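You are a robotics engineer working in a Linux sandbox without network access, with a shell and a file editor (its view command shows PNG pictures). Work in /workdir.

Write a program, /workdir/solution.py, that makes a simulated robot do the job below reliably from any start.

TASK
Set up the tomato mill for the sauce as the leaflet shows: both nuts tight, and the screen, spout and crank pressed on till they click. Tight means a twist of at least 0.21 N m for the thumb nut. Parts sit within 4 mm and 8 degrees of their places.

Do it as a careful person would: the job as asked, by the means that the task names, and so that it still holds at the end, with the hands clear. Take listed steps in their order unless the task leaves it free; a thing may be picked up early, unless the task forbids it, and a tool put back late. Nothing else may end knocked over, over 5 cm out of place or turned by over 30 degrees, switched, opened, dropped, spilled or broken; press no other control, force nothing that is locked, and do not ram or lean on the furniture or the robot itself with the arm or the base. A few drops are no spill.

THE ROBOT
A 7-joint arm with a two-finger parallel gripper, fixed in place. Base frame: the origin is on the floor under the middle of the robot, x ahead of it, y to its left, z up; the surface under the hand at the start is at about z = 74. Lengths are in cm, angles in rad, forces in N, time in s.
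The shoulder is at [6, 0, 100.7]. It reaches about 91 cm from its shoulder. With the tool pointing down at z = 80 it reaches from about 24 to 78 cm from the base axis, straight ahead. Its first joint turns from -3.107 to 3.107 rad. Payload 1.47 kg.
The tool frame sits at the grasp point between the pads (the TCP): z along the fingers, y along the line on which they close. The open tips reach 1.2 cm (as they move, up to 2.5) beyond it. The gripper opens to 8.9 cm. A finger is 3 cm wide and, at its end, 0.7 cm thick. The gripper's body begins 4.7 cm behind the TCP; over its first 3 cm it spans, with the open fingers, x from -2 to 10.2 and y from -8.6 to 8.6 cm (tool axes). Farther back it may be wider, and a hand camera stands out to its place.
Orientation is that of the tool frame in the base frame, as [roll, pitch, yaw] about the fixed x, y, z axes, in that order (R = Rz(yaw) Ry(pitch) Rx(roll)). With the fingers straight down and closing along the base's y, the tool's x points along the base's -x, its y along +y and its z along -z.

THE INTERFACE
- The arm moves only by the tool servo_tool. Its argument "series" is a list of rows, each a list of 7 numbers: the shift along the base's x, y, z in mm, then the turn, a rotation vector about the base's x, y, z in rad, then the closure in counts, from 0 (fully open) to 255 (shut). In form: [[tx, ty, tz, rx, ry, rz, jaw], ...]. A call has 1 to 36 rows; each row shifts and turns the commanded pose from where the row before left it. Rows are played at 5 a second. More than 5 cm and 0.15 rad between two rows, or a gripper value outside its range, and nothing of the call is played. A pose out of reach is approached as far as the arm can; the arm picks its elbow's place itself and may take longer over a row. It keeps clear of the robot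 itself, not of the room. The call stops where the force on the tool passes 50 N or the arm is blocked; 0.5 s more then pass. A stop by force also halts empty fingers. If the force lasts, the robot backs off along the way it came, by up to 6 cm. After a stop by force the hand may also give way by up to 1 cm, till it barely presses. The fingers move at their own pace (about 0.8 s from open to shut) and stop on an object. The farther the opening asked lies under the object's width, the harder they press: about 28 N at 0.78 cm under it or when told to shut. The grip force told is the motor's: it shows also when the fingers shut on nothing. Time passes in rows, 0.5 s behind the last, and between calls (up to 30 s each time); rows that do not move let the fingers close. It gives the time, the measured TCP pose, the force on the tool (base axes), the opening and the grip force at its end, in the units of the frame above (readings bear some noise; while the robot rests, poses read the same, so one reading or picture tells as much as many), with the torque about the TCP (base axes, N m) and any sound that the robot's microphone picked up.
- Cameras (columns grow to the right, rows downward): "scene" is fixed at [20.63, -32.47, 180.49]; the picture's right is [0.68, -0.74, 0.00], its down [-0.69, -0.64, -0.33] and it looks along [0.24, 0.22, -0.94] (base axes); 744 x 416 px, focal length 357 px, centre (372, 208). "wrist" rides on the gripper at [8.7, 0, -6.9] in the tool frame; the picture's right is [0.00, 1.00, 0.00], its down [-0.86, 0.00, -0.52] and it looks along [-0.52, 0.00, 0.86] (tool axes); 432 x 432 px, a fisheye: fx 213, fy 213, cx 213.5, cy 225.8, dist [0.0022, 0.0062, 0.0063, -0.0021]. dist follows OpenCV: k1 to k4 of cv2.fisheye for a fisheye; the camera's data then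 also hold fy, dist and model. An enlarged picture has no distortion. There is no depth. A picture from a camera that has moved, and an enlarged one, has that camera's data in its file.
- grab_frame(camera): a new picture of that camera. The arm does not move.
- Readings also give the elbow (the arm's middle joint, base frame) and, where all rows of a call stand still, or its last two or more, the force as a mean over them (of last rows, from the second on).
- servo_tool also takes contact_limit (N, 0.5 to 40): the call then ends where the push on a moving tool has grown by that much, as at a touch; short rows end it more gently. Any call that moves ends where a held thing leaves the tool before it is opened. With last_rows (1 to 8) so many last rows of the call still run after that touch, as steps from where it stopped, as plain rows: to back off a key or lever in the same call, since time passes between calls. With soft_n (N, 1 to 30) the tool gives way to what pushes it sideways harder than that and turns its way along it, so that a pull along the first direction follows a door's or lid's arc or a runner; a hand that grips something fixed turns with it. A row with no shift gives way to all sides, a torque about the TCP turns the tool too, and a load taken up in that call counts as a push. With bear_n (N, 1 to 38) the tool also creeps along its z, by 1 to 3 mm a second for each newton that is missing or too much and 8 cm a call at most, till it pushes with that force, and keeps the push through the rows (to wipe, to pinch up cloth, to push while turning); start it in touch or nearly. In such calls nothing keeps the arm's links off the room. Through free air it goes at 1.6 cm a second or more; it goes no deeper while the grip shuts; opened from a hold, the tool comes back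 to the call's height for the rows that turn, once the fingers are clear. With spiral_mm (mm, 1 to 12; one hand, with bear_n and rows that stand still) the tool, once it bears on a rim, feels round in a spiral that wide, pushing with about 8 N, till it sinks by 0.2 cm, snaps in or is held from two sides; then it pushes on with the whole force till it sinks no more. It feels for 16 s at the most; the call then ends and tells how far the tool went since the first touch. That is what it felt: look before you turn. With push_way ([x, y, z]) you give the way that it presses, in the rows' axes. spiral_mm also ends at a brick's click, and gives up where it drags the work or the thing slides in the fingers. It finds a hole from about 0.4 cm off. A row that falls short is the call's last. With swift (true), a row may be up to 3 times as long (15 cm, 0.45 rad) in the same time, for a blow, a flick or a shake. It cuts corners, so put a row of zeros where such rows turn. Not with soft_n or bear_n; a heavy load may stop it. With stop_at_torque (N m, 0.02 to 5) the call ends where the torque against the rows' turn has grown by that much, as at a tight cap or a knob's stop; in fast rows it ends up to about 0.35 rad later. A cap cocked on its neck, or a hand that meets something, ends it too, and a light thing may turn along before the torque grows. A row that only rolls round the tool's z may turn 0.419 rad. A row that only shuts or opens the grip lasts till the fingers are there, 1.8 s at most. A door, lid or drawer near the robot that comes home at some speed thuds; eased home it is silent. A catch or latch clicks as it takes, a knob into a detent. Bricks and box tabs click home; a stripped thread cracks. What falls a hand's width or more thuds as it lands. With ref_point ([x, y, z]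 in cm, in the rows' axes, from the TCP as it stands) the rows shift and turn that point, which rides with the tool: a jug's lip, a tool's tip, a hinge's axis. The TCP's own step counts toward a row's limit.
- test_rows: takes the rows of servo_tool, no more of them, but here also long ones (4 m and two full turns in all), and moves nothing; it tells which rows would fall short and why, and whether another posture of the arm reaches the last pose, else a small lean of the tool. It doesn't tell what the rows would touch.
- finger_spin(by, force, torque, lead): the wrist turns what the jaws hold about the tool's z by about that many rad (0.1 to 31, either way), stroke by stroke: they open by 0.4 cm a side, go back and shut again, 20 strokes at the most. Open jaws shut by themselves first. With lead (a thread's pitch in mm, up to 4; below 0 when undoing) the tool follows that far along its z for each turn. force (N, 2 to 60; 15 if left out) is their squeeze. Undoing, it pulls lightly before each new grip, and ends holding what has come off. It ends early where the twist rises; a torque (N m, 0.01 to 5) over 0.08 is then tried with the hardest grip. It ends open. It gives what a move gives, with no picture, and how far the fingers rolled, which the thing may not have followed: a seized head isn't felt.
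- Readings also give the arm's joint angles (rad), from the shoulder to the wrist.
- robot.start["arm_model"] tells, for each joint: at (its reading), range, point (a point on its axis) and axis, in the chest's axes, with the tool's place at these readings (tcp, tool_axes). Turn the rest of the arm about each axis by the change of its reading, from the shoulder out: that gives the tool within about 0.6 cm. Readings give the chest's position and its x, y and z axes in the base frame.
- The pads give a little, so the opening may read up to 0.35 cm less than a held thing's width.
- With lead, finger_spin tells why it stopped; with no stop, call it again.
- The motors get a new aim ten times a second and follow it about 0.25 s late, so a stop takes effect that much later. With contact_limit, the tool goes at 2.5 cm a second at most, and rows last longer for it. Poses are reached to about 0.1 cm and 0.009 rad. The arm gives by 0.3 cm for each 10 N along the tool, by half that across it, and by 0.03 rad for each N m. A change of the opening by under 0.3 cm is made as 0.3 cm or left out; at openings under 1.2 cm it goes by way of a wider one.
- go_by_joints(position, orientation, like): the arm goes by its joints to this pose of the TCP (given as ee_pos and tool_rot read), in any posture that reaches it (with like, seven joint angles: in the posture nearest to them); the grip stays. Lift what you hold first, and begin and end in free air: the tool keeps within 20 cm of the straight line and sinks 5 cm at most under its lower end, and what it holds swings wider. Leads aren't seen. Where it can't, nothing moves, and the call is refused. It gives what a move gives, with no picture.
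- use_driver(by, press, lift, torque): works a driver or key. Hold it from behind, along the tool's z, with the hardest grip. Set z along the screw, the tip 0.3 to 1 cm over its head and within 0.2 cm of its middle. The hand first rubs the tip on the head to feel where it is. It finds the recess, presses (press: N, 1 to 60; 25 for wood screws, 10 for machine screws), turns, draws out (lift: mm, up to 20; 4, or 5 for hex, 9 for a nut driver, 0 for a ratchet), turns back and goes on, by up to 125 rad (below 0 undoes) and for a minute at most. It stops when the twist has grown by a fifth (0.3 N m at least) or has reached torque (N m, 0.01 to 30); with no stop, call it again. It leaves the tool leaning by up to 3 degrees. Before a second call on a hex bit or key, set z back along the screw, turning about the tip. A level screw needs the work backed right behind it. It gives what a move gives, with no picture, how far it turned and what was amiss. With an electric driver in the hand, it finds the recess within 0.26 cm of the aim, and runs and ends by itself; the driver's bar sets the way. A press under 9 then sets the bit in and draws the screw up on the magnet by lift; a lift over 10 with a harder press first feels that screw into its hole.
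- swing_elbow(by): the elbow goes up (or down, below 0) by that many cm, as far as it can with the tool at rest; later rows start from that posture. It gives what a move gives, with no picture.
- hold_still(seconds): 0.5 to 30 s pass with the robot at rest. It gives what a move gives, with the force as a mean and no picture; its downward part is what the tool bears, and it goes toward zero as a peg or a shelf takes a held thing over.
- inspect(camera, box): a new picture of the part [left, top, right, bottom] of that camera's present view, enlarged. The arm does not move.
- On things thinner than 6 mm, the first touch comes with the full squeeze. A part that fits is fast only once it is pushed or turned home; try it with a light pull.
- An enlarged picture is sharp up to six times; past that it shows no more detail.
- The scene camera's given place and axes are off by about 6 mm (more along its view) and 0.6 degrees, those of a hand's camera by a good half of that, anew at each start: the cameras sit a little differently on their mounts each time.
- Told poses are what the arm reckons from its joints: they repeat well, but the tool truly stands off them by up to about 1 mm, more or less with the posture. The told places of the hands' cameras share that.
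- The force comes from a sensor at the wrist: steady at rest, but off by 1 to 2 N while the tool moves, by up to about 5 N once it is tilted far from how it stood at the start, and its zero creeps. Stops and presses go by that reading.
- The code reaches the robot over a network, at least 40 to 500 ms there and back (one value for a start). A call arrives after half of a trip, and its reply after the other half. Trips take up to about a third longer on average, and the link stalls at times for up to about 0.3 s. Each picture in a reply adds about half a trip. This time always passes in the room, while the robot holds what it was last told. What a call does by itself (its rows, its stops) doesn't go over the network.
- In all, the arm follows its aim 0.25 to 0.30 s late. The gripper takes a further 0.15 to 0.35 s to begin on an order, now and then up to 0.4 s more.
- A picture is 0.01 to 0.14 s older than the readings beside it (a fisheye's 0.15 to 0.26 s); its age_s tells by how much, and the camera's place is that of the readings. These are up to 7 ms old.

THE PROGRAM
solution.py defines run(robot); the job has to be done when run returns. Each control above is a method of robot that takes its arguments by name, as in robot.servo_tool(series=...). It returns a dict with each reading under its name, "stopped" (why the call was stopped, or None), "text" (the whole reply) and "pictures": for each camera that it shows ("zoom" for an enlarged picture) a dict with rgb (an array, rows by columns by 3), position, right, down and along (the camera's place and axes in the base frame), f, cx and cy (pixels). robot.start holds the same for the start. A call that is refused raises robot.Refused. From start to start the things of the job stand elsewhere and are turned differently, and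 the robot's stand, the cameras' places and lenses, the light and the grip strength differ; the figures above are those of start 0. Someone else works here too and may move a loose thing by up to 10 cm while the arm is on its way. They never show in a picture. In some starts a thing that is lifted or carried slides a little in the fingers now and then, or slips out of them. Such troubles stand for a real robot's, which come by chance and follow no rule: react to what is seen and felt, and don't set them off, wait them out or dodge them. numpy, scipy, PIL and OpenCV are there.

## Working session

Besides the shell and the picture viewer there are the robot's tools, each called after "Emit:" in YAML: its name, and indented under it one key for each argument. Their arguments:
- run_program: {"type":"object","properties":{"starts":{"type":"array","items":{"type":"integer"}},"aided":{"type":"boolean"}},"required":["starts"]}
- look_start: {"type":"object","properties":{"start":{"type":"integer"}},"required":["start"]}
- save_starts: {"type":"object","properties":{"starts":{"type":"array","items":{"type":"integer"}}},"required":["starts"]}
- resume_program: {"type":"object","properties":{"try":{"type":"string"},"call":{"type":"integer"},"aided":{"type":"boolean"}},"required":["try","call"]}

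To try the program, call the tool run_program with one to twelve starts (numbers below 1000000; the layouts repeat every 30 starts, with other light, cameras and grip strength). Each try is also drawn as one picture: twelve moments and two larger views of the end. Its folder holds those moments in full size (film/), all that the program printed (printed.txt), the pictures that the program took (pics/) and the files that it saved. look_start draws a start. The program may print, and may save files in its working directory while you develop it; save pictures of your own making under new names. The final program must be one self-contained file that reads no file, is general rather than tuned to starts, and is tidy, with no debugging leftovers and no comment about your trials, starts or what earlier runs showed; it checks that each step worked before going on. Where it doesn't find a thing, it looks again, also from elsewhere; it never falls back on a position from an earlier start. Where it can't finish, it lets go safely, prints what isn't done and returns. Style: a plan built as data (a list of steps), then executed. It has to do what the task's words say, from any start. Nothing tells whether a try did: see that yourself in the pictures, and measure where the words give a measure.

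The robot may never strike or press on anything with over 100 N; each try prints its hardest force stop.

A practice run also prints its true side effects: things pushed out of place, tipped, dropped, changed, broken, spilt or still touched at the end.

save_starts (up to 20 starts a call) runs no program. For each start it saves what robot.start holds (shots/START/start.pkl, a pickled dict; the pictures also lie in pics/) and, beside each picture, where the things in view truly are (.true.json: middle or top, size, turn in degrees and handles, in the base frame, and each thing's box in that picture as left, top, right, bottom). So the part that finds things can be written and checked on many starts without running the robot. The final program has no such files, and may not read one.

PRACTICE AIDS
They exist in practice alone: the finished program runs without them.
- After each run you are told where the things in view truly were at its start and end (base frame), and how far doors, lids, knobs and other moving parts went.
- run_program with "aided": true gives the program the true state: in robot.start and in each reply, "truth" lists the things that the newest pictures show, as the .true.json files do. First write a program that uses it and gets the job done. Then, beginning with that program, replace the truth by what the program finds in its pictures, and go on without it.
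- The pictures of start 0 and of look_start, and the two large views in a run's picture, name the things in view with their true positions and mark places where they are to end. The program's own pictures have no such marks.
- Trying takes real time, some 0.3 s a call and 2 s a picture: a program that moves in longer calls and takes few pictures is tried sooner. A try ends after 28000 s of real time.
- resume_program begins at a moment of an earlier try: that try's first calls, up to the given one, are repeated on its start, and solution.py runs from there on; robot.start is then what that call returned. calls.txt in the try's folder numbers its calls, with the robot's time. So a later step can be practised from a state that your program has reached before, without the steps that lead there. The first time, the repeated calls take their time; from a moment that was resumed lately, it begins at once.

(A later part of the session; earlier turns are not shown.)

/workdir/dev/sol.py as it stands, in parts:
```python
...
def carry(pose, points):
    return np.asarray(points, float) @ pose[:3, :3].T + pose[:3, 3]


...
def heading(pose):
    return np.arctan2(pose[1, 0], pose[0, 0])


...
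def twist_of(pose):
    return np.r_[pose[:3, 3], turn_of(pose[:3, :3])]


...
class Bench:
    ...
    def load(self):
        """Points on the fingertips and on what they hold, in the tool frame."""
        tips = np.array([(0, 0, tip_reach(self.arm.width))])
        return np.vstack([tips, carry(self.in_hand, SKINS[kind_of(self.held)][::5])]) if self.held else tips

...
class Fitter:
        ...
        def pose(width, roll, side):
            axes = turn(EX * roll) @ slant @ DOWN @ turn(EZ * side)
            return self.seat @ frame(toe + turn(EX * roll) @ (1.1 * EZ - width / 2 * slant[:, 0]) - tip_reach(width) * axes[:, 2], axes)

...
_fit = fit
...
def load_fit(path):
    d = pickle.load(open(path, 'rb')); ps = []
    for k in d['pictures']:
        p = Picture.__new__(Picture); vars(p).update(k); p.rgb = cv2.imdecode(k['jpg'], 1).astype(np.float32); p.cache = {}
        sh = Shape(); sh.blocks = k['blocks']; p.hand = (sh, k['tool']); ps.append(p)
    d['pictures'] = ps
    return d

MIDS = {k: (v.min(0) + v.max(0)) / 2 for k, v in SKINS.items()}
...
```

```bash
cd /workdir/dev/src; cat 8_work.py
```

```text
# ---------------------------------------------------------------- the work

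STROKE, NUT_OPENING, TIGHT = 0.92, 3.55, 0.31
HARDEST_PUSH, PUSH_IN_GRIP = 42.0, 18.0


@dataclass
class Step:
    """Puts a part at `seat` in its parent's frame, along `way`, from `run` cm off; at `sight` cm it is aimed afresh.
    `mate` does the last stretch, in which the fingers can carry it up to `short` cm from the seat."""
    part: str
    parent: str
    seat: tuple
    way: np.ndarray
    run: float
    sight: float
    mate: object
    short: float = 0.0


class Fitter:
    """Carries out one step. `drift` is how the mill is seen to stand off its place from the present stance."""

    def __init__(self, bench, step):
        self.bench, self.arm, self.camera, self.step = bench, bench.arm, bench.camera, step
        self.name, self.kind = step.part, kind_of(step.part)
        self.drift = np.eye(4)
        self.grip, self.idle, self.clicks = None, np.zeros(3), bench.arm.clicks

    @property
    def seat(self):
        return self.drift @ self.bench.poses[self.step.parent] @ frame(self.step.seat)

    @property
    def way(self):
        return self.seat[:3, :3] @ self.step.way

    @property
    def part(self):
        return self.arm.tool @ self.bench.in_hand if self.bench.held else self.drift @ self.bench.poses[self.name]

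    @property
    def left(self):
        """How far the part still is from its seat."""
        return (self.seat[:3, 3] - self.part[:3, 3]) @ self.way

    @property
    def push(self):
        return (self.idle - self.arm.force) @ self.way

    @property
    def clicked(self):
        return self.arm.clicks > self.clicks

    def placing(self, in_hand, width, most=np.inf):
        """The best stance for seating the part as it lies in the hand."""
        step, bench = self.step, self.bench
        paths = [[shifted(seat @ inverse(in_hand), -self.way * distance) for distance in (step.run, step.sight, step.short)]
                 for seat in spins_of(self.kind, self.seat, in_hand[2, :3])]
        mark = self.seat[:3, 3] - self.way
        return best_stance(bench, paths, width + 0.8, bench.cloud([self.name]), most,
                           lambda path: 2.0 * (self.kind == "nut" and bench.hides(mark, path[1])))

    def choose(self):
        """The grip that suits both picking and seating, and the stance for picking."""
        best, least, cloud = None, np.inf, self.bench.cloud()
        for grip in sorted(GRIPS[self.kind], key=lambda grip: grip.cost):
            paths = [approach(pose @ grip.tool) for pose in spins_of(self.kind, self.bench.poses[self.name])]
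            pick = best_stance(self.bench, paths, grip.opening, cloud, least - grip.cost)
            place = pick and self.placing(inverse(grip.tool), grip.width, least - grip.cost - pick.cost)
            if place:
                best, least = (grip, pick), grip.cost + pick.cost + place.cost
        if best is None:
            raise Trouble(f"no grip on the {self.name} is in reach")
        return best

    def points(self, kind, pose):
        return carry(pose, SKINS[kind][::3])

    def match(self, pose, picture, slack, pivot, reaches):
        """Fits the part. The worm may have rolled any way about its axis, which is the pivot's x."""
        rolls = np.arange(6) * np.pi / 3 if self.kind == "worm" else [0]
        return max((fit(group(self.name), pose @ frame(axes=turn(EX * roll)), [picture], np.add(slack, (0, 0, 0, len(rolls) > 1, 0, 0)),
                        pivot, reaches, self.bench.bodies([self.name])) for roll in rolls), key=lambda match: match.share)

    def spot(self):
        """Measures the part where it lies; tells whether it is there."""
        bench, pose = self.bench, self.bench.poses[self.name]
        picture = self.camera.zoom(self.points(self.kind, pose), 1.2)
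        lying = SPINS.get(self.kind) is not EZ and self.kind != "housing"
        slack = (0.5, 0.3, 0.05, 0.01, 0.01, 0.03) if lying else (0.5, 0.5, 0.01, 0, 0, 0.05)
        match = self.match(pose, picture, slack, upright(*pose[:3, 3], heading(pose)), (0.6, 0.35, 0.2, 0.1, 0.06))
        if match.share > 0.4:
            bench.poses[self.name] = match.pose
        return match.share > 0.4

    def pick(self):
        bench, arm = self.bench, self.arm
        self.grip, stance = self.choose()
        bench.travel(stance.path[0], stance.postures[0])
        arm.jaws(WIDEST)
        if not self.spot():
            raise Missing(f"the {self.name} is not where it was")
        pose = bench.poses[self.name]
        spin = self.lined_up(stance.path[-1] @ inverse(self.grip.tool), pose)
        tool = spin @ self.grip.tool
        arm.set_jaws(self.grip.opening)
        if not (arm.line(backed(tool, 4.5)) and arm.line(tool, 0.5, contact_limit=6)):
            raise Trouble(f"the hand met something on its way to the {self.name}")
        arm.jaws(0)
        if abs(arm.width - self.grip.width) > 0.5:
            raise Trouble(f"the {self.name} is not between the fingers")
        bench.held, bench.in_hand = self.name, inverse(arm.tool) @ pose
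        arm.line(shifted(tool, 1.5 * unit(EZ - tool[:3, 2])), 0.5)
        arm.line(shifted(tool, 6 * unit(EZ - tool[:3, 2])), 1.5)
        self.feel()

    def feel(self):
        if self.arm.width < 0.5 * self.grip.width:
            raise Trouble(f"the {self.name} has slipped out of the fingers")

    def lined_up(self, pose, target):
        """The target pose, spun about the part's own axis so as to be nearest to `pose`."""
        if self.kind not in SPINS:
            return target
        have, want = pose[:3, :3] @ SPINS[self.kind], target[:3, :3] @ SPINS[self.kind]
        return frame(target[:3, 3], turn(unit(cross(have, want) + 1e-12) * np.arccos(np.clip(have @ want, -1, 1))) @ pose[:3, :3])

    def aim_at(self, distance):
        """The tool pose that holds the part that far from its seat."""
        return shifted(self.lined_up(self.part, self.seat), -distance * self.way) @ inverse(self.bench.in_hand)

    def measure_held(self):
        bench, tool = self.bench, self.arm.tool
        small = self.kind in ("nut", "bush")
        match = fit(group(self.name), self.part, [self.camera.zoom(self.points(self.kind, self.part))],
                    (0.2, 0.1, 0.01 if small else 0.1, 0.01, 0.01 if small else 0.05, 0.01), tool @ frame((0, 0, 1.2)),
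                    (0.4, 0.25, 0.15, 0.08, 0.06), bench.bodies([self.name]))
        if match.share < 0.3:
            raise Trouble(f"the {self.name} is not seen in the hand")
        bench.in_hand = inverse(tool) @ match.pose
        truth_log(bench, self.name, self.part)  #DBG

    def measure_mill(self):
        """Takes a picture of the seat's surroundings and finds the drift in it."""
        bench = self.bench
        names = [name for name in bench.mill if name != self.name and (name != "base" or self.step.parent == "base")]
        members = [(kind_of(name), bench.poses[name]) for name in names]
        points = np.vstack([self.points(*member) for member in members])
        picture = self.camera.zoom(points[np.linalg.norm(points - self.seat[:3, 3], axis=1) < 10])
        match = fit(members, self.drift, [picture], (0.08, 0.08, 0.05, 0.002, 0.002, 0.003), frame(self.seat[:3, 3]),
                    (0.25, 0.15, 0.08, 0.06), [*bench.bodies([self.name, *names]), (self.kind, self.part)])
        if match.share > 0.35:
            self.drift = match.pose

    def sight(self):
        """Measures the held part and its seat from where the hand stands."""
        self.arm.rest()
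        self.feel()
        self.measure_held()
        self.measure_mill()

    def bring(self):
        bench, arm, step = self.bench, self.arm, self.step
        stance = self.placing(bench.in_hand, arm.width)
        if stance is None:
            raise Trouble(f"the {self.name} cannot be brought to its seat in this grip")
        bench.travel(stance.path[0], stance.postures[0])
        self.sight()
        if step.run > step.sight:
            arm.line(self.aim_at(step.run))
            if not arm.line(self.aim_at(step.sight), 0.5, contact_limit=6):
                raise Trouble(f"the {self.name} met something before its seat")
            self.sight()
        arm.line(self.aim_at(step.sight))
        self.idle, self.clicks = arm.force, arm.clicks

    def slide(self, distance, force):
        """Goes on along the way till the part is that far from its seat or the force has grown so much."""
        return self.arm.line(shifted(self.arm.aim, (self.left - distance) * self.way), 0.2, contact_limit=force)

    def enter(self, within, distance):
        """Slides the part toward that distance; where it bears on a rim short of `within`, feels round for the hole."""
        arm = self.arm
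        for _ in range(3):
            self.slide(distance, 5)
            if self.left < within:
                return
            arm.play([np.zeros(6)] * 3, bear_n=8, spiral_mm=4, push_way=self.way.tolist())
            arm.aim = shifted(arm.tool, max(self.push, 0) / 20 * self.way)
            self.ease()
        raise Trouble(f"the {self.name} does not go in")

    def press(self, force):
        """Pushes along the way, a little harder each time, till a click is heard or the force is reached."""
        arm = self.arm
        for _ in range(20):
            if self.clicked or self.push > force or self.left < -0.5 or not arm.line(shifted(arm.aim, 0.2 * self.way)):
                break
        self.ease()

    def ease(self):
        """Takes the push off."""
        arm = self.arm
        arm.line(shifted(arm.aim, min((arm.tool - arm.aim)[:3, 3] @ self.way, 0) * self.way), 0.5)

    def release(self):
        """Books the part as lying on the mill's line, as far along as the hand has brought it."""
        pose = self.lined_up(self.part, shifted(self.seat, -max(self.left, 0) * self.way))
        self.bench.poses[self.name], self.bench.held = inverse(self.drift) @ pose, None
        self.drift = np.eye(4)

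    def let_go(self):
        arm = self.arm
        self.release()
        arm.jaws(arm.width + 1.0)
        self.withdraw()

    def withdraw(self):
        arm = self.arm
        arm.line(backed(arm.aim, 4.0), 1.0)
        arm.line(backed(arm.aim, 4.0))

    def check(self):
        """Measures where the part sits on the mill."""
        bench = self.bench
        self.arm.jaws(WIDEST)
        self.measure_mill()
        match = self.match(self.part, self.camera.zoom(self.points(self.kind, self.part)),
                           np.r_[0.08 + 0.2 * abs(self.step.way), 0.01, 0.01, 0.01],
                           frame(self.part[:3, 3], self.seat[:3, :3]), (0.4, 0.25, 0.15, 0.08, 0.06))
        if match.share < 0.3:
            raise Trouble(f"the {self.name} is not seen on the mill")
        bench.poses[self.name] = inverse(self.drift) @ match.pose
        log('CHECK', self.name, match.share, twist_of(inverse(self.seat) @ self.part)); truth_log(bench, self.name, self.part)  #DBG

    def set_down(self):
        self.enter(0.25, -0.4)
        self.let_go()

    def shove(self, force):
        """Pushes the part home by its outer end, with the side of the shut fingers."""
        bench, arm = self.bench, self.arm
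        core = SKINS[self.kind][np.hypot(*SKINS[self.kind][:, 1:].T) < 1.5]
        reach = (core @ -self.step.way).max() + FINGER_BREADTH / 2
        paths = []
        for roll, back in product(LEANS, (0, np.pi)):
            axes = turn(EX * roll) @ DOWN @ turn(EZ * back)
            tool = self.seat @ frame(-(self.left + reach + 0.7) * self.step.way + (1.7 - tip_reach(0)) * axes[:, 2], axes)
            paths.append([backed(tool, 6), shifted(tool, self.left * self.way), tool])
        stance = best_stance(bench, paths, 0, bench.cloud([self.name]), drawback=lambda path: float(path[0][:3, 0] @ self.way > 0))
        if stance is None:
            raise Trouble(f"the end of the {self.name} is out of reach")
        arm.jaws(0)
        bench.travel(stance.path[0], stance.postures[0])
        if not arm.line(stance.path[-1], 0.5, contact_limit=5):
            raise Trouble(f"the hand met something on its way to the {self.name}")
        self.idle = arm.force
        bench.held, bench.in_hand = self.name, inverse(shifted(stance.path[-1], 0.7 * self.way)) @ self.part
        self.slide(-1.0, 8)
        self.press(force)
        self.release()
        arm.line(shifted(arm.aim, -0.8 * self.way))
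        self.withdraw()

    def push_in(self):
        """For the worm, which the fingers cannot follow into the housing."""
        self.enter(self.step.short + 0.3, self.step.short)
        self.let_go()
        self.shove(7)

    def click_on(self):
        self.enter(0.8, -0.3)
        self.press(PUSH_IN_GRIP)
        self.let_go()
        if not self.clicked:
            self.shove(HARDEST_PUSH)
        if not self.clicked:
            raise Trouble(f"the {self.name} did not click")

    def pinch_on(self):
        """For the crank. The worm would give way to a plain push, so one fingertip bears on the bush and brakes
        the shaft, while the other closes on the hub."""
        self.enter(0.8, 0.1)
        self.let_go()
        if not self.clicked:
            self.pinch(16.0)
        if not self.clicked:
            raise Trouble(f"the {self.name} did not click")

    def pinch(self, brake):
        bench, arm = self.bench, self.arm
        bush = carry(inverse(self.seat) @ self.drift, bench.poses["bush"][:3, 3])
        toe, slant = np.array([bush[0] - 0.25, 0, 0]), turn(EY * -0.25)
        home = (toe[0] + 2.0) / slant[0, 0]

        def pose(width, roll, side):
            axes = turn(EX * roll) @ slant @ DOWN @ turn(EZ * side)
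            return self.seat @ frame(toe + turn(EX * roll) @ (1.1 * EZ - width / 2 * slant[:, 0]) - tip_reach(width) * axes[:, 2], axes)

        widths = home + max(self.left, 0) + np.arange(0.7, -0.8, -0.32)
        options = {(roll, side): [backed(pose(widths[0], roll, side), distance) for distance in (6, 0.8)]
                   for roll, side in product(LEANS, (np.pi / 2, -np.pi / 2))}
        stance = best_stance(bench, options.values(), widths[0], bench.cloud())
        if stance is None:
            raise Trouble(f"the {self.name} is out of reach")
        choice = next(key for key, path in options.items() if path is stance.path)
        arm.jaws(widths[0])
        bench.travel(stance.path[0], stance.postures[0])
        arm.rest()
        idle, down = arm.force, self.seat[:3, :3] @ turn(EX * choice[0]) @ -EZ
        if not arm.line(stance.path[1], 0.5, contact_limit=5):
            raise Trouble(f"the hand met something on its way to the {self.name}")
        arm.line(pose(widths[0], *choice), 0.3, contact_limit=5)
        for _ in range(8):
            missing = brake - (idle - arm.force) @ down
            if missing < 2:
                break
            arm.line(shifted(arm.aim, min(missing / 50, 0.3) * down))
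        load = (arm.aim - pose(widths[0], *choice))[:3, 3] + 0.3 * self.way
        for width in widths[1:]:
            arm.set_jaws(width)
            arm.line(shifted(pose(width, *choice), load))
            arm.rest()
            log('x', width - home, arm.width - home, (arm.force - idle) @ self.seat[:3, :3], carry(inverse(self.seat), carry(arm.tool, [(0, s * arm.width / 2, tip_reach(arm.width)) for s in (-1, 1)])).round(2).tolist(), self.clicked)  #DBG
            if self.clicked:
                break
        arm.line(shifted(arm.aim, -0.3 * self.way))
        arm.line(shifted(pose(width, *choice), -0.3 * down - 0.3 * self.way))
        self.withdraw()
        bench.poses[self.name] = inverse(self.drift) @ self.seat

    def screw_on(self):
        self.enter(1.05, 0.2)
        self.let_go()
        self.tighten()

    def tighten(self):
        """Winds the nut down in strokes that keep clear of the housing, and draws it tight."""
        bench, arm = self.bench, self.arm
        options = []
        for yaw in (np.pi / 2, -np.pi / 2):
            middle = self.seat @ frame((0.8 + tip_reach(2.7)) * EZ, turn(EZ * yaw) @ DOWN)
            postures = arm.chain.follow([backed(middle, 7), rolled(middle, -STROKE / 2), rolled(middle, STROKE / 2)])
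            if postures:
                options.append((abs(postures[0][6]), middle, postures[0]))
        if not options:
            raise Trouble(f"the {self.name} is out of reach")
        _, middle, posture = min(options, key=lambda option: option[0])
        bench.travel(backed(middle, 7), posture)
        arm.set_jaws(NUT_OPENING + 0.4)
        if not (arm.line(backed(middle, 3)) and arm.line(middle, 0.3, contact_limit=5)):
            raise Trouble(f"the hand met something on its way to the {self.name}")
        arm.jaws(0)
        for _ in range(30):
            if arm.width < NUT_OPENING - 0.4:
                middle = shifted(middle, 0.6 * (arm.tool - middle)[:3, 3] @ arm.tool[:3, 1] * arm.tool[:3, 1])
            arm.jaws(NUT_OPENING)
            arm.line(rolled(middle, STROKE / 2))
            if not all(arm.strokes(4, STROKE, NUT_OPENING, 0.15) for _ in range(3)) and self.draw_tight(middle):
                break
        else:
            raise Trouble(f"the {self.name} does not get tight")
        arm.jaws(NUT_OPENING)
        arm.line(middle)
        bench.poses[self.name] = inverse(self.drift) @ shifted(self.seat, 0.1 * EZ)
        self.withdraw()

    def draw_tight(self, middle):
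        """One slow stroke, which ends once the twist stays high; tells whether it did."""
        arm, twists = self.arm, [0.0, 0.0]
        arm.jaws(NUT_OPENING)
        arm.line(rolled(middle, -STROKE / 2))
        arm.jaws(0)
        for roll in np.linspace(-0.45, 0.5, 20) * STROKE:
            arm.line(rolled(middle, roll))
            twists.append(-arm.torque @ middle[:3, 2])
            tight = np.median(twists[-3:]) > TIGHT
            if tight or (len(twists) > 7 and max(twists) < 0.1):
                break
        log('TWIST', np.round(twists[-5:], 2), tight)  #DBG
        return tight

    def do(self):
        self.pick()
        self.bring()
        self.step.mate(self)
        self.check()
        self.bench.mill.append(self.name)


PLAN = [
    Step("bowl", "base", (8.7, 0, 1.4), -EZ, 2.5, 2.5, Fitter.set_down),
    Step("cup", "base", (18.3, 0, 1.4), -EZ, 2.5, 2.5, Fitter.set_down),
    Step("housing", "base", (0, 0, 12.5), -EZ, 4.0, 4.0, Fitter.set_down),
    Step("far nut", "base", (0, 5.8, 9.58), -EZ, 5.0, 2.4, Fitter.screw_on),
    Step("near nut", "base", (0, -5.8, 9.58), -EZ, 5.0, 2.4, Fitter.screw_on),
    Step("worm", "housing", (-3.2, 0, 0), -EX, 15.8, 8.5, Fitter.push_in, 5.1),
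    Step("screen", "housing", (2.8, 0, 0), -EX, 12.4, 2.3, Fitter.click_on),
    Step("spout", "screen", (11.2, 0, 0), -EX, 3.0, 3.0, Fitter.click_on),
    Step("bush", "housing", (-7.05, 0, 0), EX, 5.0, 5.0, Fitter.set_down),
    Step("crank", "housing", (-8.2, 0, 0), EX, 3.0, 3.0, Fitter.pinch_on),
    Step("hopper", "housing", (0, 0, 3.8), -EZ, 3.2, 3.2, Fitter.set_down),
    Step("pusher", "hopper", (0, 0, -0.6), -EZ, 9.5, 3.6, Fitter.set_down),
]
LOOSE = ["hopper", "rack", "bowl", "cup", "rest", "housing", "pusher", "far nut", "near nut"]


def carry_out(bench, step):
    for _ in range(4):
        try:
            return Fitter(bench, step).do()
        except Missing as trouble:
            print(f"{trouble}; looking for it")
            log('TROUBLE', trouble); snap(bench, f'trouble{bench.arm.robot.n}'); save_state(bench, f't{bench.arm.robot.n}')  #DBG
            look_again(bench, step.part)
    raise Trouble(f"the {step.part} could not be fitted")
```

```bash
cd /workdir/runs; ../dev/lg 030_start2/log.txt | head -40; ls 030_start2 030_start2/fits 030_start2/pics | head -60; ls ../shots/2 ../shots/2/pics; python3 -c "
import json
for t in json.load(open('/workdir/shots/2/pics/000_scene.true.json')): print(t)
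" | cut -c1-250 | head -30
```

```text
 #2 go_by t14 [47.6 14.16 109.85] F [-0.2 0.3 0.3] T [-0.03 -0.04 0.] w 8.88 [0.4 -0.13 0.01 1.82 -0.15 1.46 -0.41] 
 #3 go_by t17 [55.58 -1.56 108.58] F [-0.2 0.4 0.1] T [-0.06 -0.03 0.01] w 8.88 [0.19 0.04 -0.08 1.69 -0.3 1.42 1.61] 
 #4 hold_ t18 [55.57 -1.53 108.6] F [-0.3 0.4 -0.1] T [-0.07 -0.05 0.01] w 8.88 
 fit1 base share 0.80 [53.68 11.99 74.51] yaw -74.6 moved [0.59 0.93 0.51] [-0.03 -0.16 1.35] 0.1s
 #6 go_by t21 [51.7 10.24 88.94] F [-0.1 0.1 -0.1] T [-0.01 -0.02 0.] w 8.88 [0.26 0.09 -0.04 2.17 0. 0.88 2.57] 
 #7 hold_ t23 [51.71 10.2 88.96] F [0.1 0.1 0.] T [0. 0.01 0.] w 8.88 
 #9 go_by t26 [59.12 -5.34 98.82] F [-0.3 0.4 -0.2] T [-0.06 -0.04 0.02] w 8.88 [0.1 0.27 -0.02 1.68 -0.44 1.33 1.95] 
 #10 hold_ t27 [59.12 -5.35 98.83] F [-0.3 0.3 0.] T [-0.04 -0.05 0.02] w 8.88 
 #12 go_by t31 [60.13 8.79 95.08] F [-0.2 0.1 -0.2] T [-0.01 -0.04 0.] w 8.88 [0.11 0.33 0.03 1.65 0.06 1.23 0.73] 
 #13 hold_ t33 [60.13 8.8 95.06] F [-0.1 0.2 -0.2] T [-0.01 -0.02 0.01] w 8.88 
 #15 go_by t35 [56.32 12.51 88.98] F [-0.2 0.3 -0.1] T [-0.03 -0.02 -0.01] w 8.88 [0.22 0.24 0.03 1.97 -0. 0.93 -0.] 
 #16 hold_ t37 [56.33 12.51 88.98] F [-0.1 0.2 -0.2] T [-0.02 -0.02 -0.01] w 8.88 
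 #18 go_by t40 [63.29 -2.15 94.05] F [-0.1 0.3 0.] T [-0.04 -0.02 0.] w 8.88 [-0.02 0.36 -0.02 1.64 0.01 1.13 -0.64] 
 #19 hold_ t41 [63.29 -2.15 94.05] F [-0.1 0.4 -0.1] T [-0.05 -0.02 0.] w 8.88 
 #21 go_by t45 [53.72 12.13 98.82] F [0.2 -0.1 -0.3] T [0.04 0.02 0.01] w 8.88 [-0.01 0.1 0.07 1.9 0.46 1.25 -1.9] 
 #22 hold_ t47 [53.71 12.14 98.83] F [0.1 0. -0.3] T [0.04 0.02 0.] w 8.88 
 #24 go_by t49 [49.38 13.91 92.38] F [-0.1 0. 0.] T [0.02 -0.03 0.] w 8.88 [0.12 0. 0.19 2.17 0. 0.97 -2.44] 
 #25 hold_ t50 [49.39 13.9 92.36] F [-0.1 0.1 -0.1] T [-0.01 -0.02 0.] w 8.88 
 fit2 base share 0.45 [53. 12.01 74.01] yaw -74.9 moved [-0.67 0.02 0.01] [-0.09 0.01 -0.23] fix [-0.1873, -0.3181, 0.4548, -0.0044, 0.0237, 0.0045] 0.3s
 #27 go_by t55 [37.56 40.44 100.21] F [-0.2 0.1 0.] T [0. -0.04 0.] w 8.88 [0.84 0.12 0.13 1.8 -0.15 1.23 -0.42] 
 #28 go_by t58 [9.84 54.83 108.61] F [-0.1 0.3 0.] T [-0.03 -0.02 -0.01] w 8.88 [1.58 0.24 0.06 1.43 -0.31 1.48 1.59] 
 #29 hold_ t60 [9.85 54.82 108.61] F [-0.1 0.2 0.1] T [-0.03 -0.02 -0.01] w 8.88 
 fit3 base share 0.12 [4.17 62.75 74.07] yaw -72.7 moved [0.96 -0.49 0.07] [-0.03 0.07 -0.75] 0.1s
 #31 go_by t63 [34.92 36.71 112.57] F [-0.2 0.3 0.] T [-0.04 -0.02 -0.02] w 8.88 [0.91 -0.25 0.06 1.94 -0.14 1.19 0.79] 
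 #32 go_by t66 [42.5 11.19 111.58] F [-0.3 0.3 0.4] T [-0.04 -0.01 -0.03] w 8.88 [0.29 -0.74 0. 2.45 0.02 0.9 -0.02] 
 #33 hold_ t67 [42.51 11.23 111.66] F [0. 0.2 0.1] T [-0.01 0.01 -0.02] w 8.88 
 #35 go_by t80 [55.66 0.08 108.63] F [-0.4 0.4 -0.2] T [-0.06 -0.07 0.01] w 8.88 [0.14 0.04 0. 1.68 -0.3 1.43 1.61] 
 #36 hold_ t81 [55.64 0.11 108.65] F [-0.2 0.4 0.] T [-0.06 -0.03 0.01] w 8.88 
 fit4 base share 0.78 [53.73 12.01 74.5] yaw -74.6 moved [0.63 -0.58 0.5] [-0.05 -0.18 1.36] 0.0s
 #38 go_by t85 [51.78 10.21 88.97] F [0.1 0.4 0.1] T [-0.05 0.01 0.] w 8.88 [0.19 0.09 0.03 2.17 -0. 0.88 2.57] 
 #39 hold_ t86 [51.78 10.22 88.99] F [0.1 0.4 -0.1] T [-0.06 0.02 0.] w 8.88 
 #41 go_by t88 [59.19 -5.48 98.81] F [-0.4 0.5 -0.3] T [-0.09 -0.05 0.03] w 8.88 [0.13 0.28 -0.05 1.67 -0.43 1.33 1.94] 
 #42 hold_ t90 [59.18 -5.45 98.83] F [0. 0.6 0.] T [-0.08 0. 0.] w 8.88 
 #44 go_by t93 [60.16 8.85 95.] F [0. 0.4 -0.1] T [-0.04 0. 0.01] w 8.88 [0.13 0.34 0.01 1.65 0.07 1.24 0.73] 
 #45 hold_ t95 [60.2 8.84 95.03] F [0.2 0.3 -0.4] T [-0.03 0.02 0.] w 8.88 
 #47 go_by t97 [56.35 12.59 88.97] F [0.3 0.5 0.] T [-0.07 0.03 -0.01] w 8.88 [0.2 0.25 0.04 1.96 -0.02 0.94 0.01] 
 #48 hold_ t99 [56.37 12.58 88.98] F [0.2 0.3 0.] T [-0.04 0.03 -0.01] w 8.88 
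 #50 go_by t101 [63.31 -2.21 94.07] F [0.1 0.2 -0.3] T [-0.04 0.01 -0.01] w 8.88 [-0.04 0.37 -0. 1.64 0. 1.14 -0.64] 
 #51 hold_ t103 [63.32 -2.18 94.11] F [0. 0.3 0.1] T [-0.04 0. -0.01] w 8.88 
 #53 go_by t106 [53.67 12.22 98.84] F [0.3 0.1 -0.3] T [0.01 0.04 0.01] w 8.88 [0.01 0.1 0.05 1.9 0.46 1.25 -1.9] 
030_start2:
calls.txt
film
film.png
fits
log.txt
pics
printed.txt
solution.py
state_t.pkl
trouble.jpg

030_start2/fits:
001.jpg
001.pkl
002.jpg
002.pkl
003.jpg
003.pkl
004.jpg
004.pkl
005.jpg
005.pkl
006.jpg
006.pkl
007.jpg
007.pkl
008.jpg
008.pkl
009.jpg
009.pkl
010.jpg
010.pkl
011.jpg
011.pkl
012.jpg
012.pkl
013.jpg
013.pkl
014.jpg
014.pkl

030_start2/pics:
000_scene.json
000_scene.png
000_wrist.json
000_wrist.png
001_wrist.json
001_wrist.png
007_zoom.json
007_zoom.png
010_zoom.json
010_zoom.png
014_zoom.json
014_zoom.png
018_zoom.json
018_zoom.png
022_zoom.json
022_zoom.png
025_zoom.json
../shots/2:
pics
start.pkl

../shots/2/pics:
000_scene.json
000_scene.png
000_scene.true.json
000_wrist.json
000_wrist.png
000_wrist.true.json
time_s
things
```

```bash
cd /workdir/runs; for s in 1 2 3 4 5 6; do grep -E "fix \[|FINGERS" 030_start$s/log.txt | cut -c1-220; done; python3 ../dev/mont.py 1 1 030_start2/fits/002.jpg 030_start5/fits/002.jpg 030_start1/fits/002.jpg; cat ../dev/mont.py
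```

```text
 fit2 base share 0.80 [34.13 45.81 74.  ] yaw -29.8 moved [-0.06  0.56  0.  ] [-0.01 -0.07  0.1 ] fix [-0.3293, 0.2542, 0.0791, -0.0022, -0.0017, -0.0013] 0.3s
FINGERS [-0.01  0.05] 0.896
 fit2 base share 0.45 [53.   12.01 74.01] yaw -74.9 moved [-0.67  0.02  0.01] [-0.09  0.01 -0.23] fix [-0.1873, -0.3181, 0.4548, -0.0044, 0.0237, 0.0045] 0.3s
 fit5 base share 0.46 [53.02 11.98 74.01] yaw -74.9 moved [-0.71 -0.03  0.01] [-0.06  0.04 -0.28] fix [-0.233, -0.2775, 0.4572, -0.0034, 0.0245, 0.0043] 0.9s
 fit8 base share 0.47 [53.04 11.95 74.02] yaw -75.0 moved [-0.66 -0.07  0.02] [ 0.03  0.07 -0.44] fix [-0.0208, -0.4493, 0.4379, -0.0091, 0.0205, 0.0042] 0.5s
 fit11 base share 0.45 [53.03 12.01 74.02] yaw -74.9 moved [-0.65 -0.01  0.02] [-0.1   0.   -0.24] fix [-0.2003, -0.3205, 0.4566, -0.0043, 0.0224, 0.0056] 0.7s
 fit14 base share 0.45 [53.05 12.   74.02] yaw -74.9 moved [-0.65 -0.06  0.02] [-0.09 -0.01 -0.26] fix [-0.2155, -0.2907, 0.4545, -0.0033, 0.024, 0.0061] 0.2s
 fit2 base share 0.72 [38.99 40.76 74.01] yaw -29.8 moved [0.2  0.2  0.01] [-0.01  0.03  0.23] fix [-0.1265, 0.0313, 0.1006, 0.0011, -0.0037, -0.0025] 0.3s
FINGERS [ 0.05 -0.07] 0.649
 fit2 base share 0.63 [34.05 50.81 74.01] yaw -29.9 moved [0.21 0.36 0.01] [ 0.02 -0.01 -0.29] fix [-0.0439, 0.6646, -0.622, 0.0137, -0.0088, 0.0031] 0.2s
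FINGERS [ 0.2  -0.36] 0.376
 fit2 base share 0.65 [52.92  4.87 74.  ] yaw -74.8 moved [-0.07 -0.53  0.  ] [ 0.06  0.01 -0.13] fix [0.4433, -0.0659, -0.4069, 0.0103, -0.0084, 0.0029] 0.2s
FINGERS [ 0.12 -0.31] 0.342
 fit2 base share 0.70 [ 45.9  -39.01  73.99] yaw -119.8 moved [ 0.13  0.08 -0.01] [ 0.01 -0.01 -0.15] fix [0.0458, 0.0395, -0.0854, 0.0005, -0.0027, 0.0018] 0.3s
FINGERS [ 0.11 -0.09] 0.437
import cv2,numpy as np,sys,glob,pickle
def mont(ims,out='/tmp/m0.png',cols=3,scale=1):
    h=max(i.shape[0] for i in ims); w=max(i.shape[1] for i in ims)
    ims=[cv2.copyMakeBorder(i,0,h-i.shape[0],0,w-i.shape[1],cv2.BORDER_CONSTANT) for i in ims]
    while len(ims)%cols: ims.append(np.zeros_like(ims[0]))
    m=np.vstack([np.hstack(ims[i:i+cols]) for i in range(0,len(ims),cols)])
    if scale!=1: m=cv2.resize(m,None,fx=scale,fy=scale,interpolation=cv2.INTER_AREA if scale<1 else cv2.INTER_CUBIC)
    cv2.imwrite(out,m)
if __name__=='__main__':
    cols=int(sys.argv[1]); sc=float(sys.argv[2])
    ims=[]
    for f in sys.argv[3:]:
        i=cv2.imread(f); cv2.putText(i,f.split('/')[-1][:-4],(3,14),0,0.45,(0,255,255),1); ims.append(i)
    mont(ims,cols=cols,scale=sc)
```

View /tmp/m0.png

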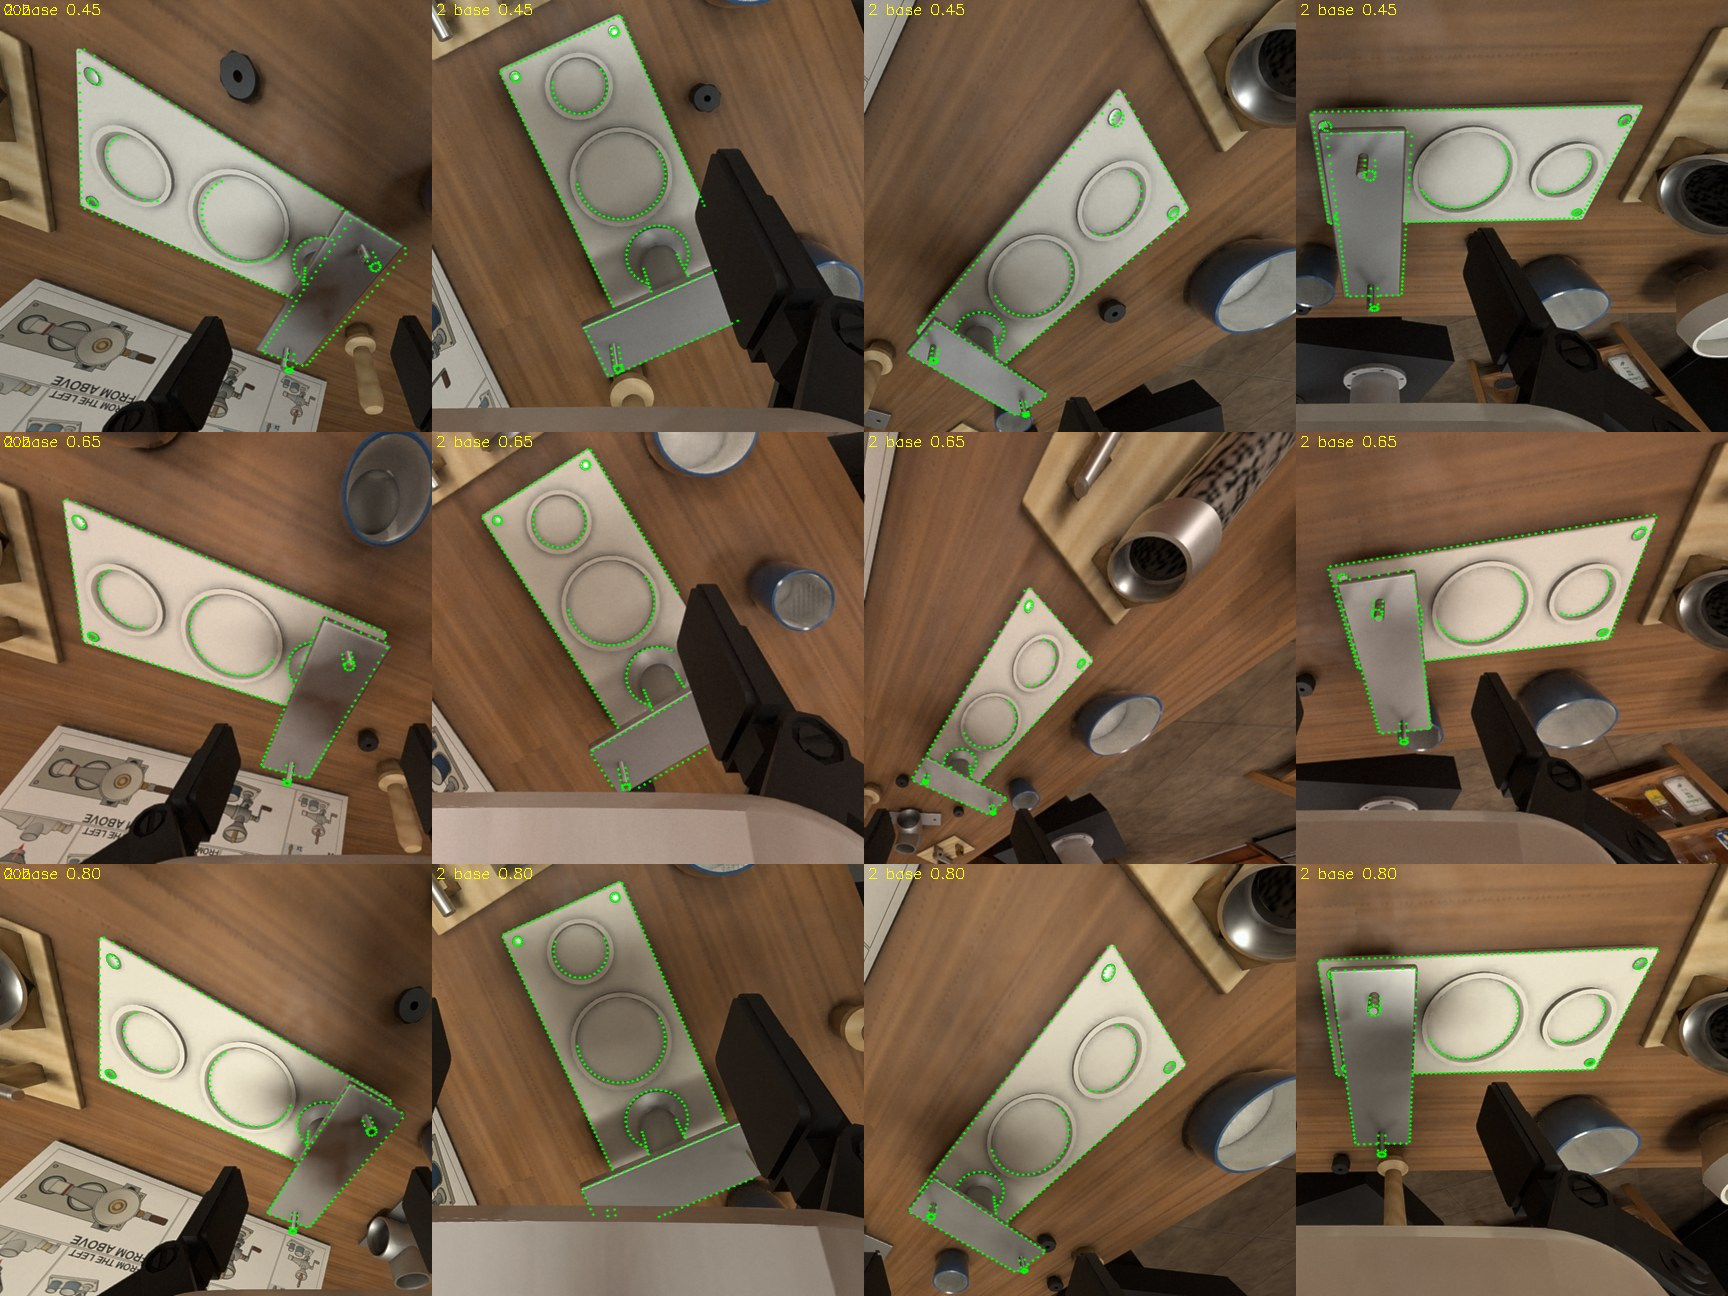

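```bash
cd /workdir/dev; cat > c1.py <<'EOF'
exec(open('/workdir/dev/sol.py').read())
import json
QUIET=True
for s in (1,2,3,4,5,6):
    d=load_fit(f'/workdir/runs/030_start{s}/fits/002.pkl')
    tr=[t for t in json.load(open(f'/workdir/shots/{s}/pics/000_scene.true.json'))['things'] if 'base' in t['name'] or 'stand' in t['name']]
    print(s,[ (t['name'],t.get('centre'),t.get('turn')) for t in tr], 'start', d['pose'][:3,3], [p.dist is not None for p in d['pictures']])
    for name,reaches,zs in (('orig',d['reaches'],.02),('long',(1.5,1.5,1.2,1.2,0.9,0.9,0.6,0.6,0.4,0.4,0.25,0.25,0.15,0.1,0.08),.02),('longz',(1.5,1.5,1.2,1.2,0.9,0.9,0.6,0.6,0.4,0.4,0.25,0.25,0.15,0.1,0.08),.5)):
        m=_fit(d['members'],d['pose'],d['pictures'],(1,1,zs,.001,.001,.05),reaches=reaches,camera_slack=d['camera_slack'])
        print('  ',name,round(m.share,2),m.pose[:3,3],round(np.degrees(heading(m.pose)),2),twist_of(m.fix).round(4).tolist(), 'mid', carry(m.pose,MIDS['base']))
EOF
python3 c1.py
```

```text
1 [] start [34.19 45.25 74.  ] [False, False, False, False, False, False, False]
   orig 0.8 [34.13 45.81 74.  ] -29.79 [-0.3286, 0.2552, 0.0776, -0.0022, -0.0017, -0.0013] mid [41.84 41.39 79.5 ]
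   long 0.8 [34.13 45.81 74.  ] -29.79 [-0.3312, 0.2532, 0.0771, -0.0022, -0.0017, -0.0013] mid [41.84 41.39 79.5 ]
   longz 0.8 [34.13 45.81 74.02] -29.79 [-0.332, 0.2678, 0.0627, -0.002, -0.0016, -0.0014] mid [41.84 41.39 79.52]
2 [] start [53.68 11.99 74.  ] [False, False, False, False, False, False, False]
   orig 0.45 [53.   12.   74.01] -74.9 [-0.1937, -0.306, 0.4507, -0.0041, 0.0239, 0.0044] mid [55.32  3.42 79.51]
   long 0.53 [52.96 11.95 74.02] -74.84 [-0.0446, -0.461, 0.3663, -0.0114, 0.0219, 0.0026] mid [55.29  3.37 79.51]
   longz 0.55 [52.97 11.88 74.32] -74.8 [0.0381, -0.254, 0.0914, -0.0098, 0.0211, 0.0026] mid [55.31  3.29 79.8 ]
3 [] start [38.8  40.56 74.  ] [False, False, False, False, False, False, False]
   orig 0.72 [38.99 40.76 74.01] -29.76 [-0.1267, 0.0324, 0.0999, 0.0011, -0.0037, -0.0025] mid [46.72 36.35 79.49]
   long 0.72 [38.99 40.76 74.01] -29.76 [-0.1281, 0.032, 0.0984, 0.0011, -0.0037, -0.0025] mid [46.72 36.35 79.49]
   longz 0.72 [39.   40.76 74.04] -29.75 [-0.1288, 0.0584, 0.0718, 0.0015, -0.0037, -0.0027] mid [46.72 36.35 79.52]
4 [] start [33.84 50.45 74.  ] [False, False, False, False, False, False, False]
   orig 0.63 [34.05 50.81 74.01] -29.88 [-0.0453, 0.6667, -0.6226, 0.0138, -0.0088, 0.003] mid [41.77 46.38 79.49]
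   long 0.63 [34.05 50.81 74.01] -29.88 [-0.045, 0.6593, -0.6251, 0.0135, -0.0088, 0.0031] mid [41.76 46.38 79.49]
   longz 0.64 [34.05 50.81 74.07] -29.85 [-0.0444, 0.7011, -0.6671, 0.0141, -0.0088, 0.0028] mid [41.77 46.38 79.55]
5 [] start [52.99  5.41 74.  ] [False, False, False, False, False, False, False]
   orig 0.65 [52.92  4.87 74.  ] -74.79 [0.4437, -0.0642, -0.4083, 0.0104, -0.0084, 0.0029] mid [55.25 -3.72 79.48]
   long 0.66 [52.92  4.87 74.  ] -74.79 [0.438, -0.08, -0.413, 0.0099, -0.0082, 0.0028] mid [55.25 -3.72 79.48]
   longz 0.66 [52.92  4.87 74.04] -74.77 [0.4338, -0.052, -0.4395, 0.0103, -0.0081, 0.0026] mid [55.25 -3.72 79.51]
6 [] start [ 45.77 -39.09  74.  ] [False, False, False, False, False, False, False]
   orig 0.7 [ 45.9  -39.01  73.99] -119.79 [0.0461, 0.0401, -0.0872, 0.0005, -0.0027, 0.0018] mid [ 41.48 -46.73  79.47]
   long 0.69 [ 45.9  -39.01  73.99] -119.8 [0.052, 0.0508, -0.085, 0.0009, -0.0029, 0.0019] mid [ 41.48 -46.73  79.47]
   longz 0.7 [ 45.91 -39.    73.89] -119.83 [0.0547, -0.027, -0.0098, -0.0006, -0.003, 0.0024] mid [ 41.48 -46.72  79.38]
```

```bash
cd /workdir/dev; cat > c2.py <<'EOF'
exec(open('/workdir/dev/sol.py').read())
import json
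QUIET=True
print([t['name'] for t in json.load(open(f'/workdir/shots/2/pics/000_scene.true.json'))['things']])
for s in (2,5,1):
    d=load_fit(f'/workdir/runs/030_start{s}/fits/002.pkl')
    st=pickle.load(open(f'/workdir/shots/{s}/start.pkl','rb')); w=st['pictures']['wrist']
    print(s,{k:v for k,v in w.items() if k!='rgb'})
    for p in d['pictures']:
        best=None
        m=_fit(d['members'],d['out'],[p],(0,0,0,0,0,0),reaches=(1.5,1.2,0.9,0.9,0.6,0.6,0.4,0.25,0.15,0.1,0.08),camera_slack=(1,1,1,.04,.04,.04))
        print('  ',round(m.share,2),twist_of(m.fix).round(3).tolist(), p.focus,p.centre)
EOF
python3 c2.py
```

```text
['mill housing', 'mill worm', 'spacer bush', 'hopper', 'tomato pusher', 'pulp bowl', 'skin cup', 'thumb nut', 'thumb nut', 'cone screen', 'skin spout', 'mill crank', 'crank rest']
2 {'position': array([ 26.54,  24.94, 117.45]), 'right': array([-0.,  1., -0.]), 'down': array([0.86, 0.  , 0.52]), 'along': array([ 0.52, -0.  , -0.86]), 'f': 213.0, 'cx': 213.5, 'cy': 225.8, 'fy': 213.0, 'dist': array([ 0.  ,  0.01,  0.01, -0.  ]), 'model': 'fisheye', 'age_s': 0.214}
   0.53 [-0.065, -0.526, 0.331, -0.02, 0.022, -0.006] [202.6 202.6] [319.3 271.9]
   0.67 [-0.167, -0.879, 0.959, -0.024, 0.027, 0.002] [357.1 357.1] [137.9  72.4]
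   0.73 [0.245, -0.577, 0.277, -0.015, 0.01, 0.011] [241.3 241.3] [106.7 345.2]
   0.64 [0.165, -0.777, 0.474, -0.022, 0.014, 0.004] [243.1 243.1] [ 81.6 175.5]
   0.79 [0.081, -0.481, 0.332, -0.01, 0.02, 0.002] [269.7 269.7] [346.9 283.2]
   0.71 [-0.355, -0.146, 0.5, 0.001, 0.036, 0.005] [485.5 485.5] [218.9  67.4]
   0.52 [-0.333, -0.785, 1.255, -0.024, 0.05, 0.012] [391. 391.] [302.4 204.8]
5 {'position': array([ 32.79, -33.86, 113.31]), 'right': array([-0.,  1.,  0.]), 'down': array([0.86, 0.  , 0.52]), 'along': array([ 0.52,  0.  , -0.86]), 'f': 213.0, 'cx': 213.5, 'cy': 225.8, 'fy': 213.0, 'dist': array([ 0.  ,  0.01,  0.01, -0.  ]), 'model': 'fisheye', 'age_s': 0.169}
   0.75 [0.329, -0.001, -0.355, 0.013, -0.008, 0.007] [223. 223.] [321.7 243.5]
   0.73 [0.552, 0.004, -0.572, 0.01, -0.008, 0.004] [353.1 353.1] [120.4  76.6]
   0.78 [0.399, -0.016, -0.397, 0.014, -0.007, -0.002] [159.7 159.7] [ 89.4 342.2]
   0.75 [0.351, 0.159, -0.54, 0.021, -0.007, 0.0] [234.1 234.1] [ 92.4 190.2]
   0.79 [0.566, -0.135, -0.454, 0.007, -0.012, 0.005] [268.2 268.2] [353.8 248.4]
   0.77 [0.523, -0.17, -0.395, 0.004, -0.009, 0.001] [462.1 462.1] [210.   74.3]
   0.7 [0.448, -0.119, -0.357, 0.009, -0.01, 0.005] [352.4 352.4] [279.5 204. ]
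1 {'position': array([ 33.2 ,  10.97, 113.52]), 'right': array([ 0.,  1., -0.]), 'down': array([ 0.86, -0.  ,  0.52]), 'along': array([ 0.52, -0.  , -0.86]), 'f': 213.0, 'cx': 213.5, 'cy': 225.8, 'fy': 213.0, 'dist': array([ 0.  ,  0.01,  0.01, -0.  ]), 'model': 'fisheye', 'age_s': 0.177}
   0.81 [-0.284, 0.162, 0.119, -0.006, -0.004, -0.002] [206.8 206.8] [318.9 267.4]
   0.74 [-0.369, 0.302, 0.077, -0.002, 0.001, -0.002] [356.8 356.8] [140.4  69.2]
   0.8 [-0.283, 0.231, 0.078, -0.004, -0.002, -0.004] [235.1 235.1] [107.  348.7]
   0.84 [-0.266, 0.203, 0.066, -0.004, -0.003, -0.001] [241.8 241.8] [ 83.  176.9]
   0.86 [-0.297, 0.284, 0.014, -0.002, -0.002, 0.001] [269.1 269.1] [346.9 285.4]
   0.85 [-0.367, 0.392, -0.012, 0.002, 0.0, -0.002] [480.7 480.7] [214.3  68.3]
   0.8 [-0.372, 0.227, 0.148, -0.004, -0.001, -0.003] [330.6 330.6] [297.  204.2]
```

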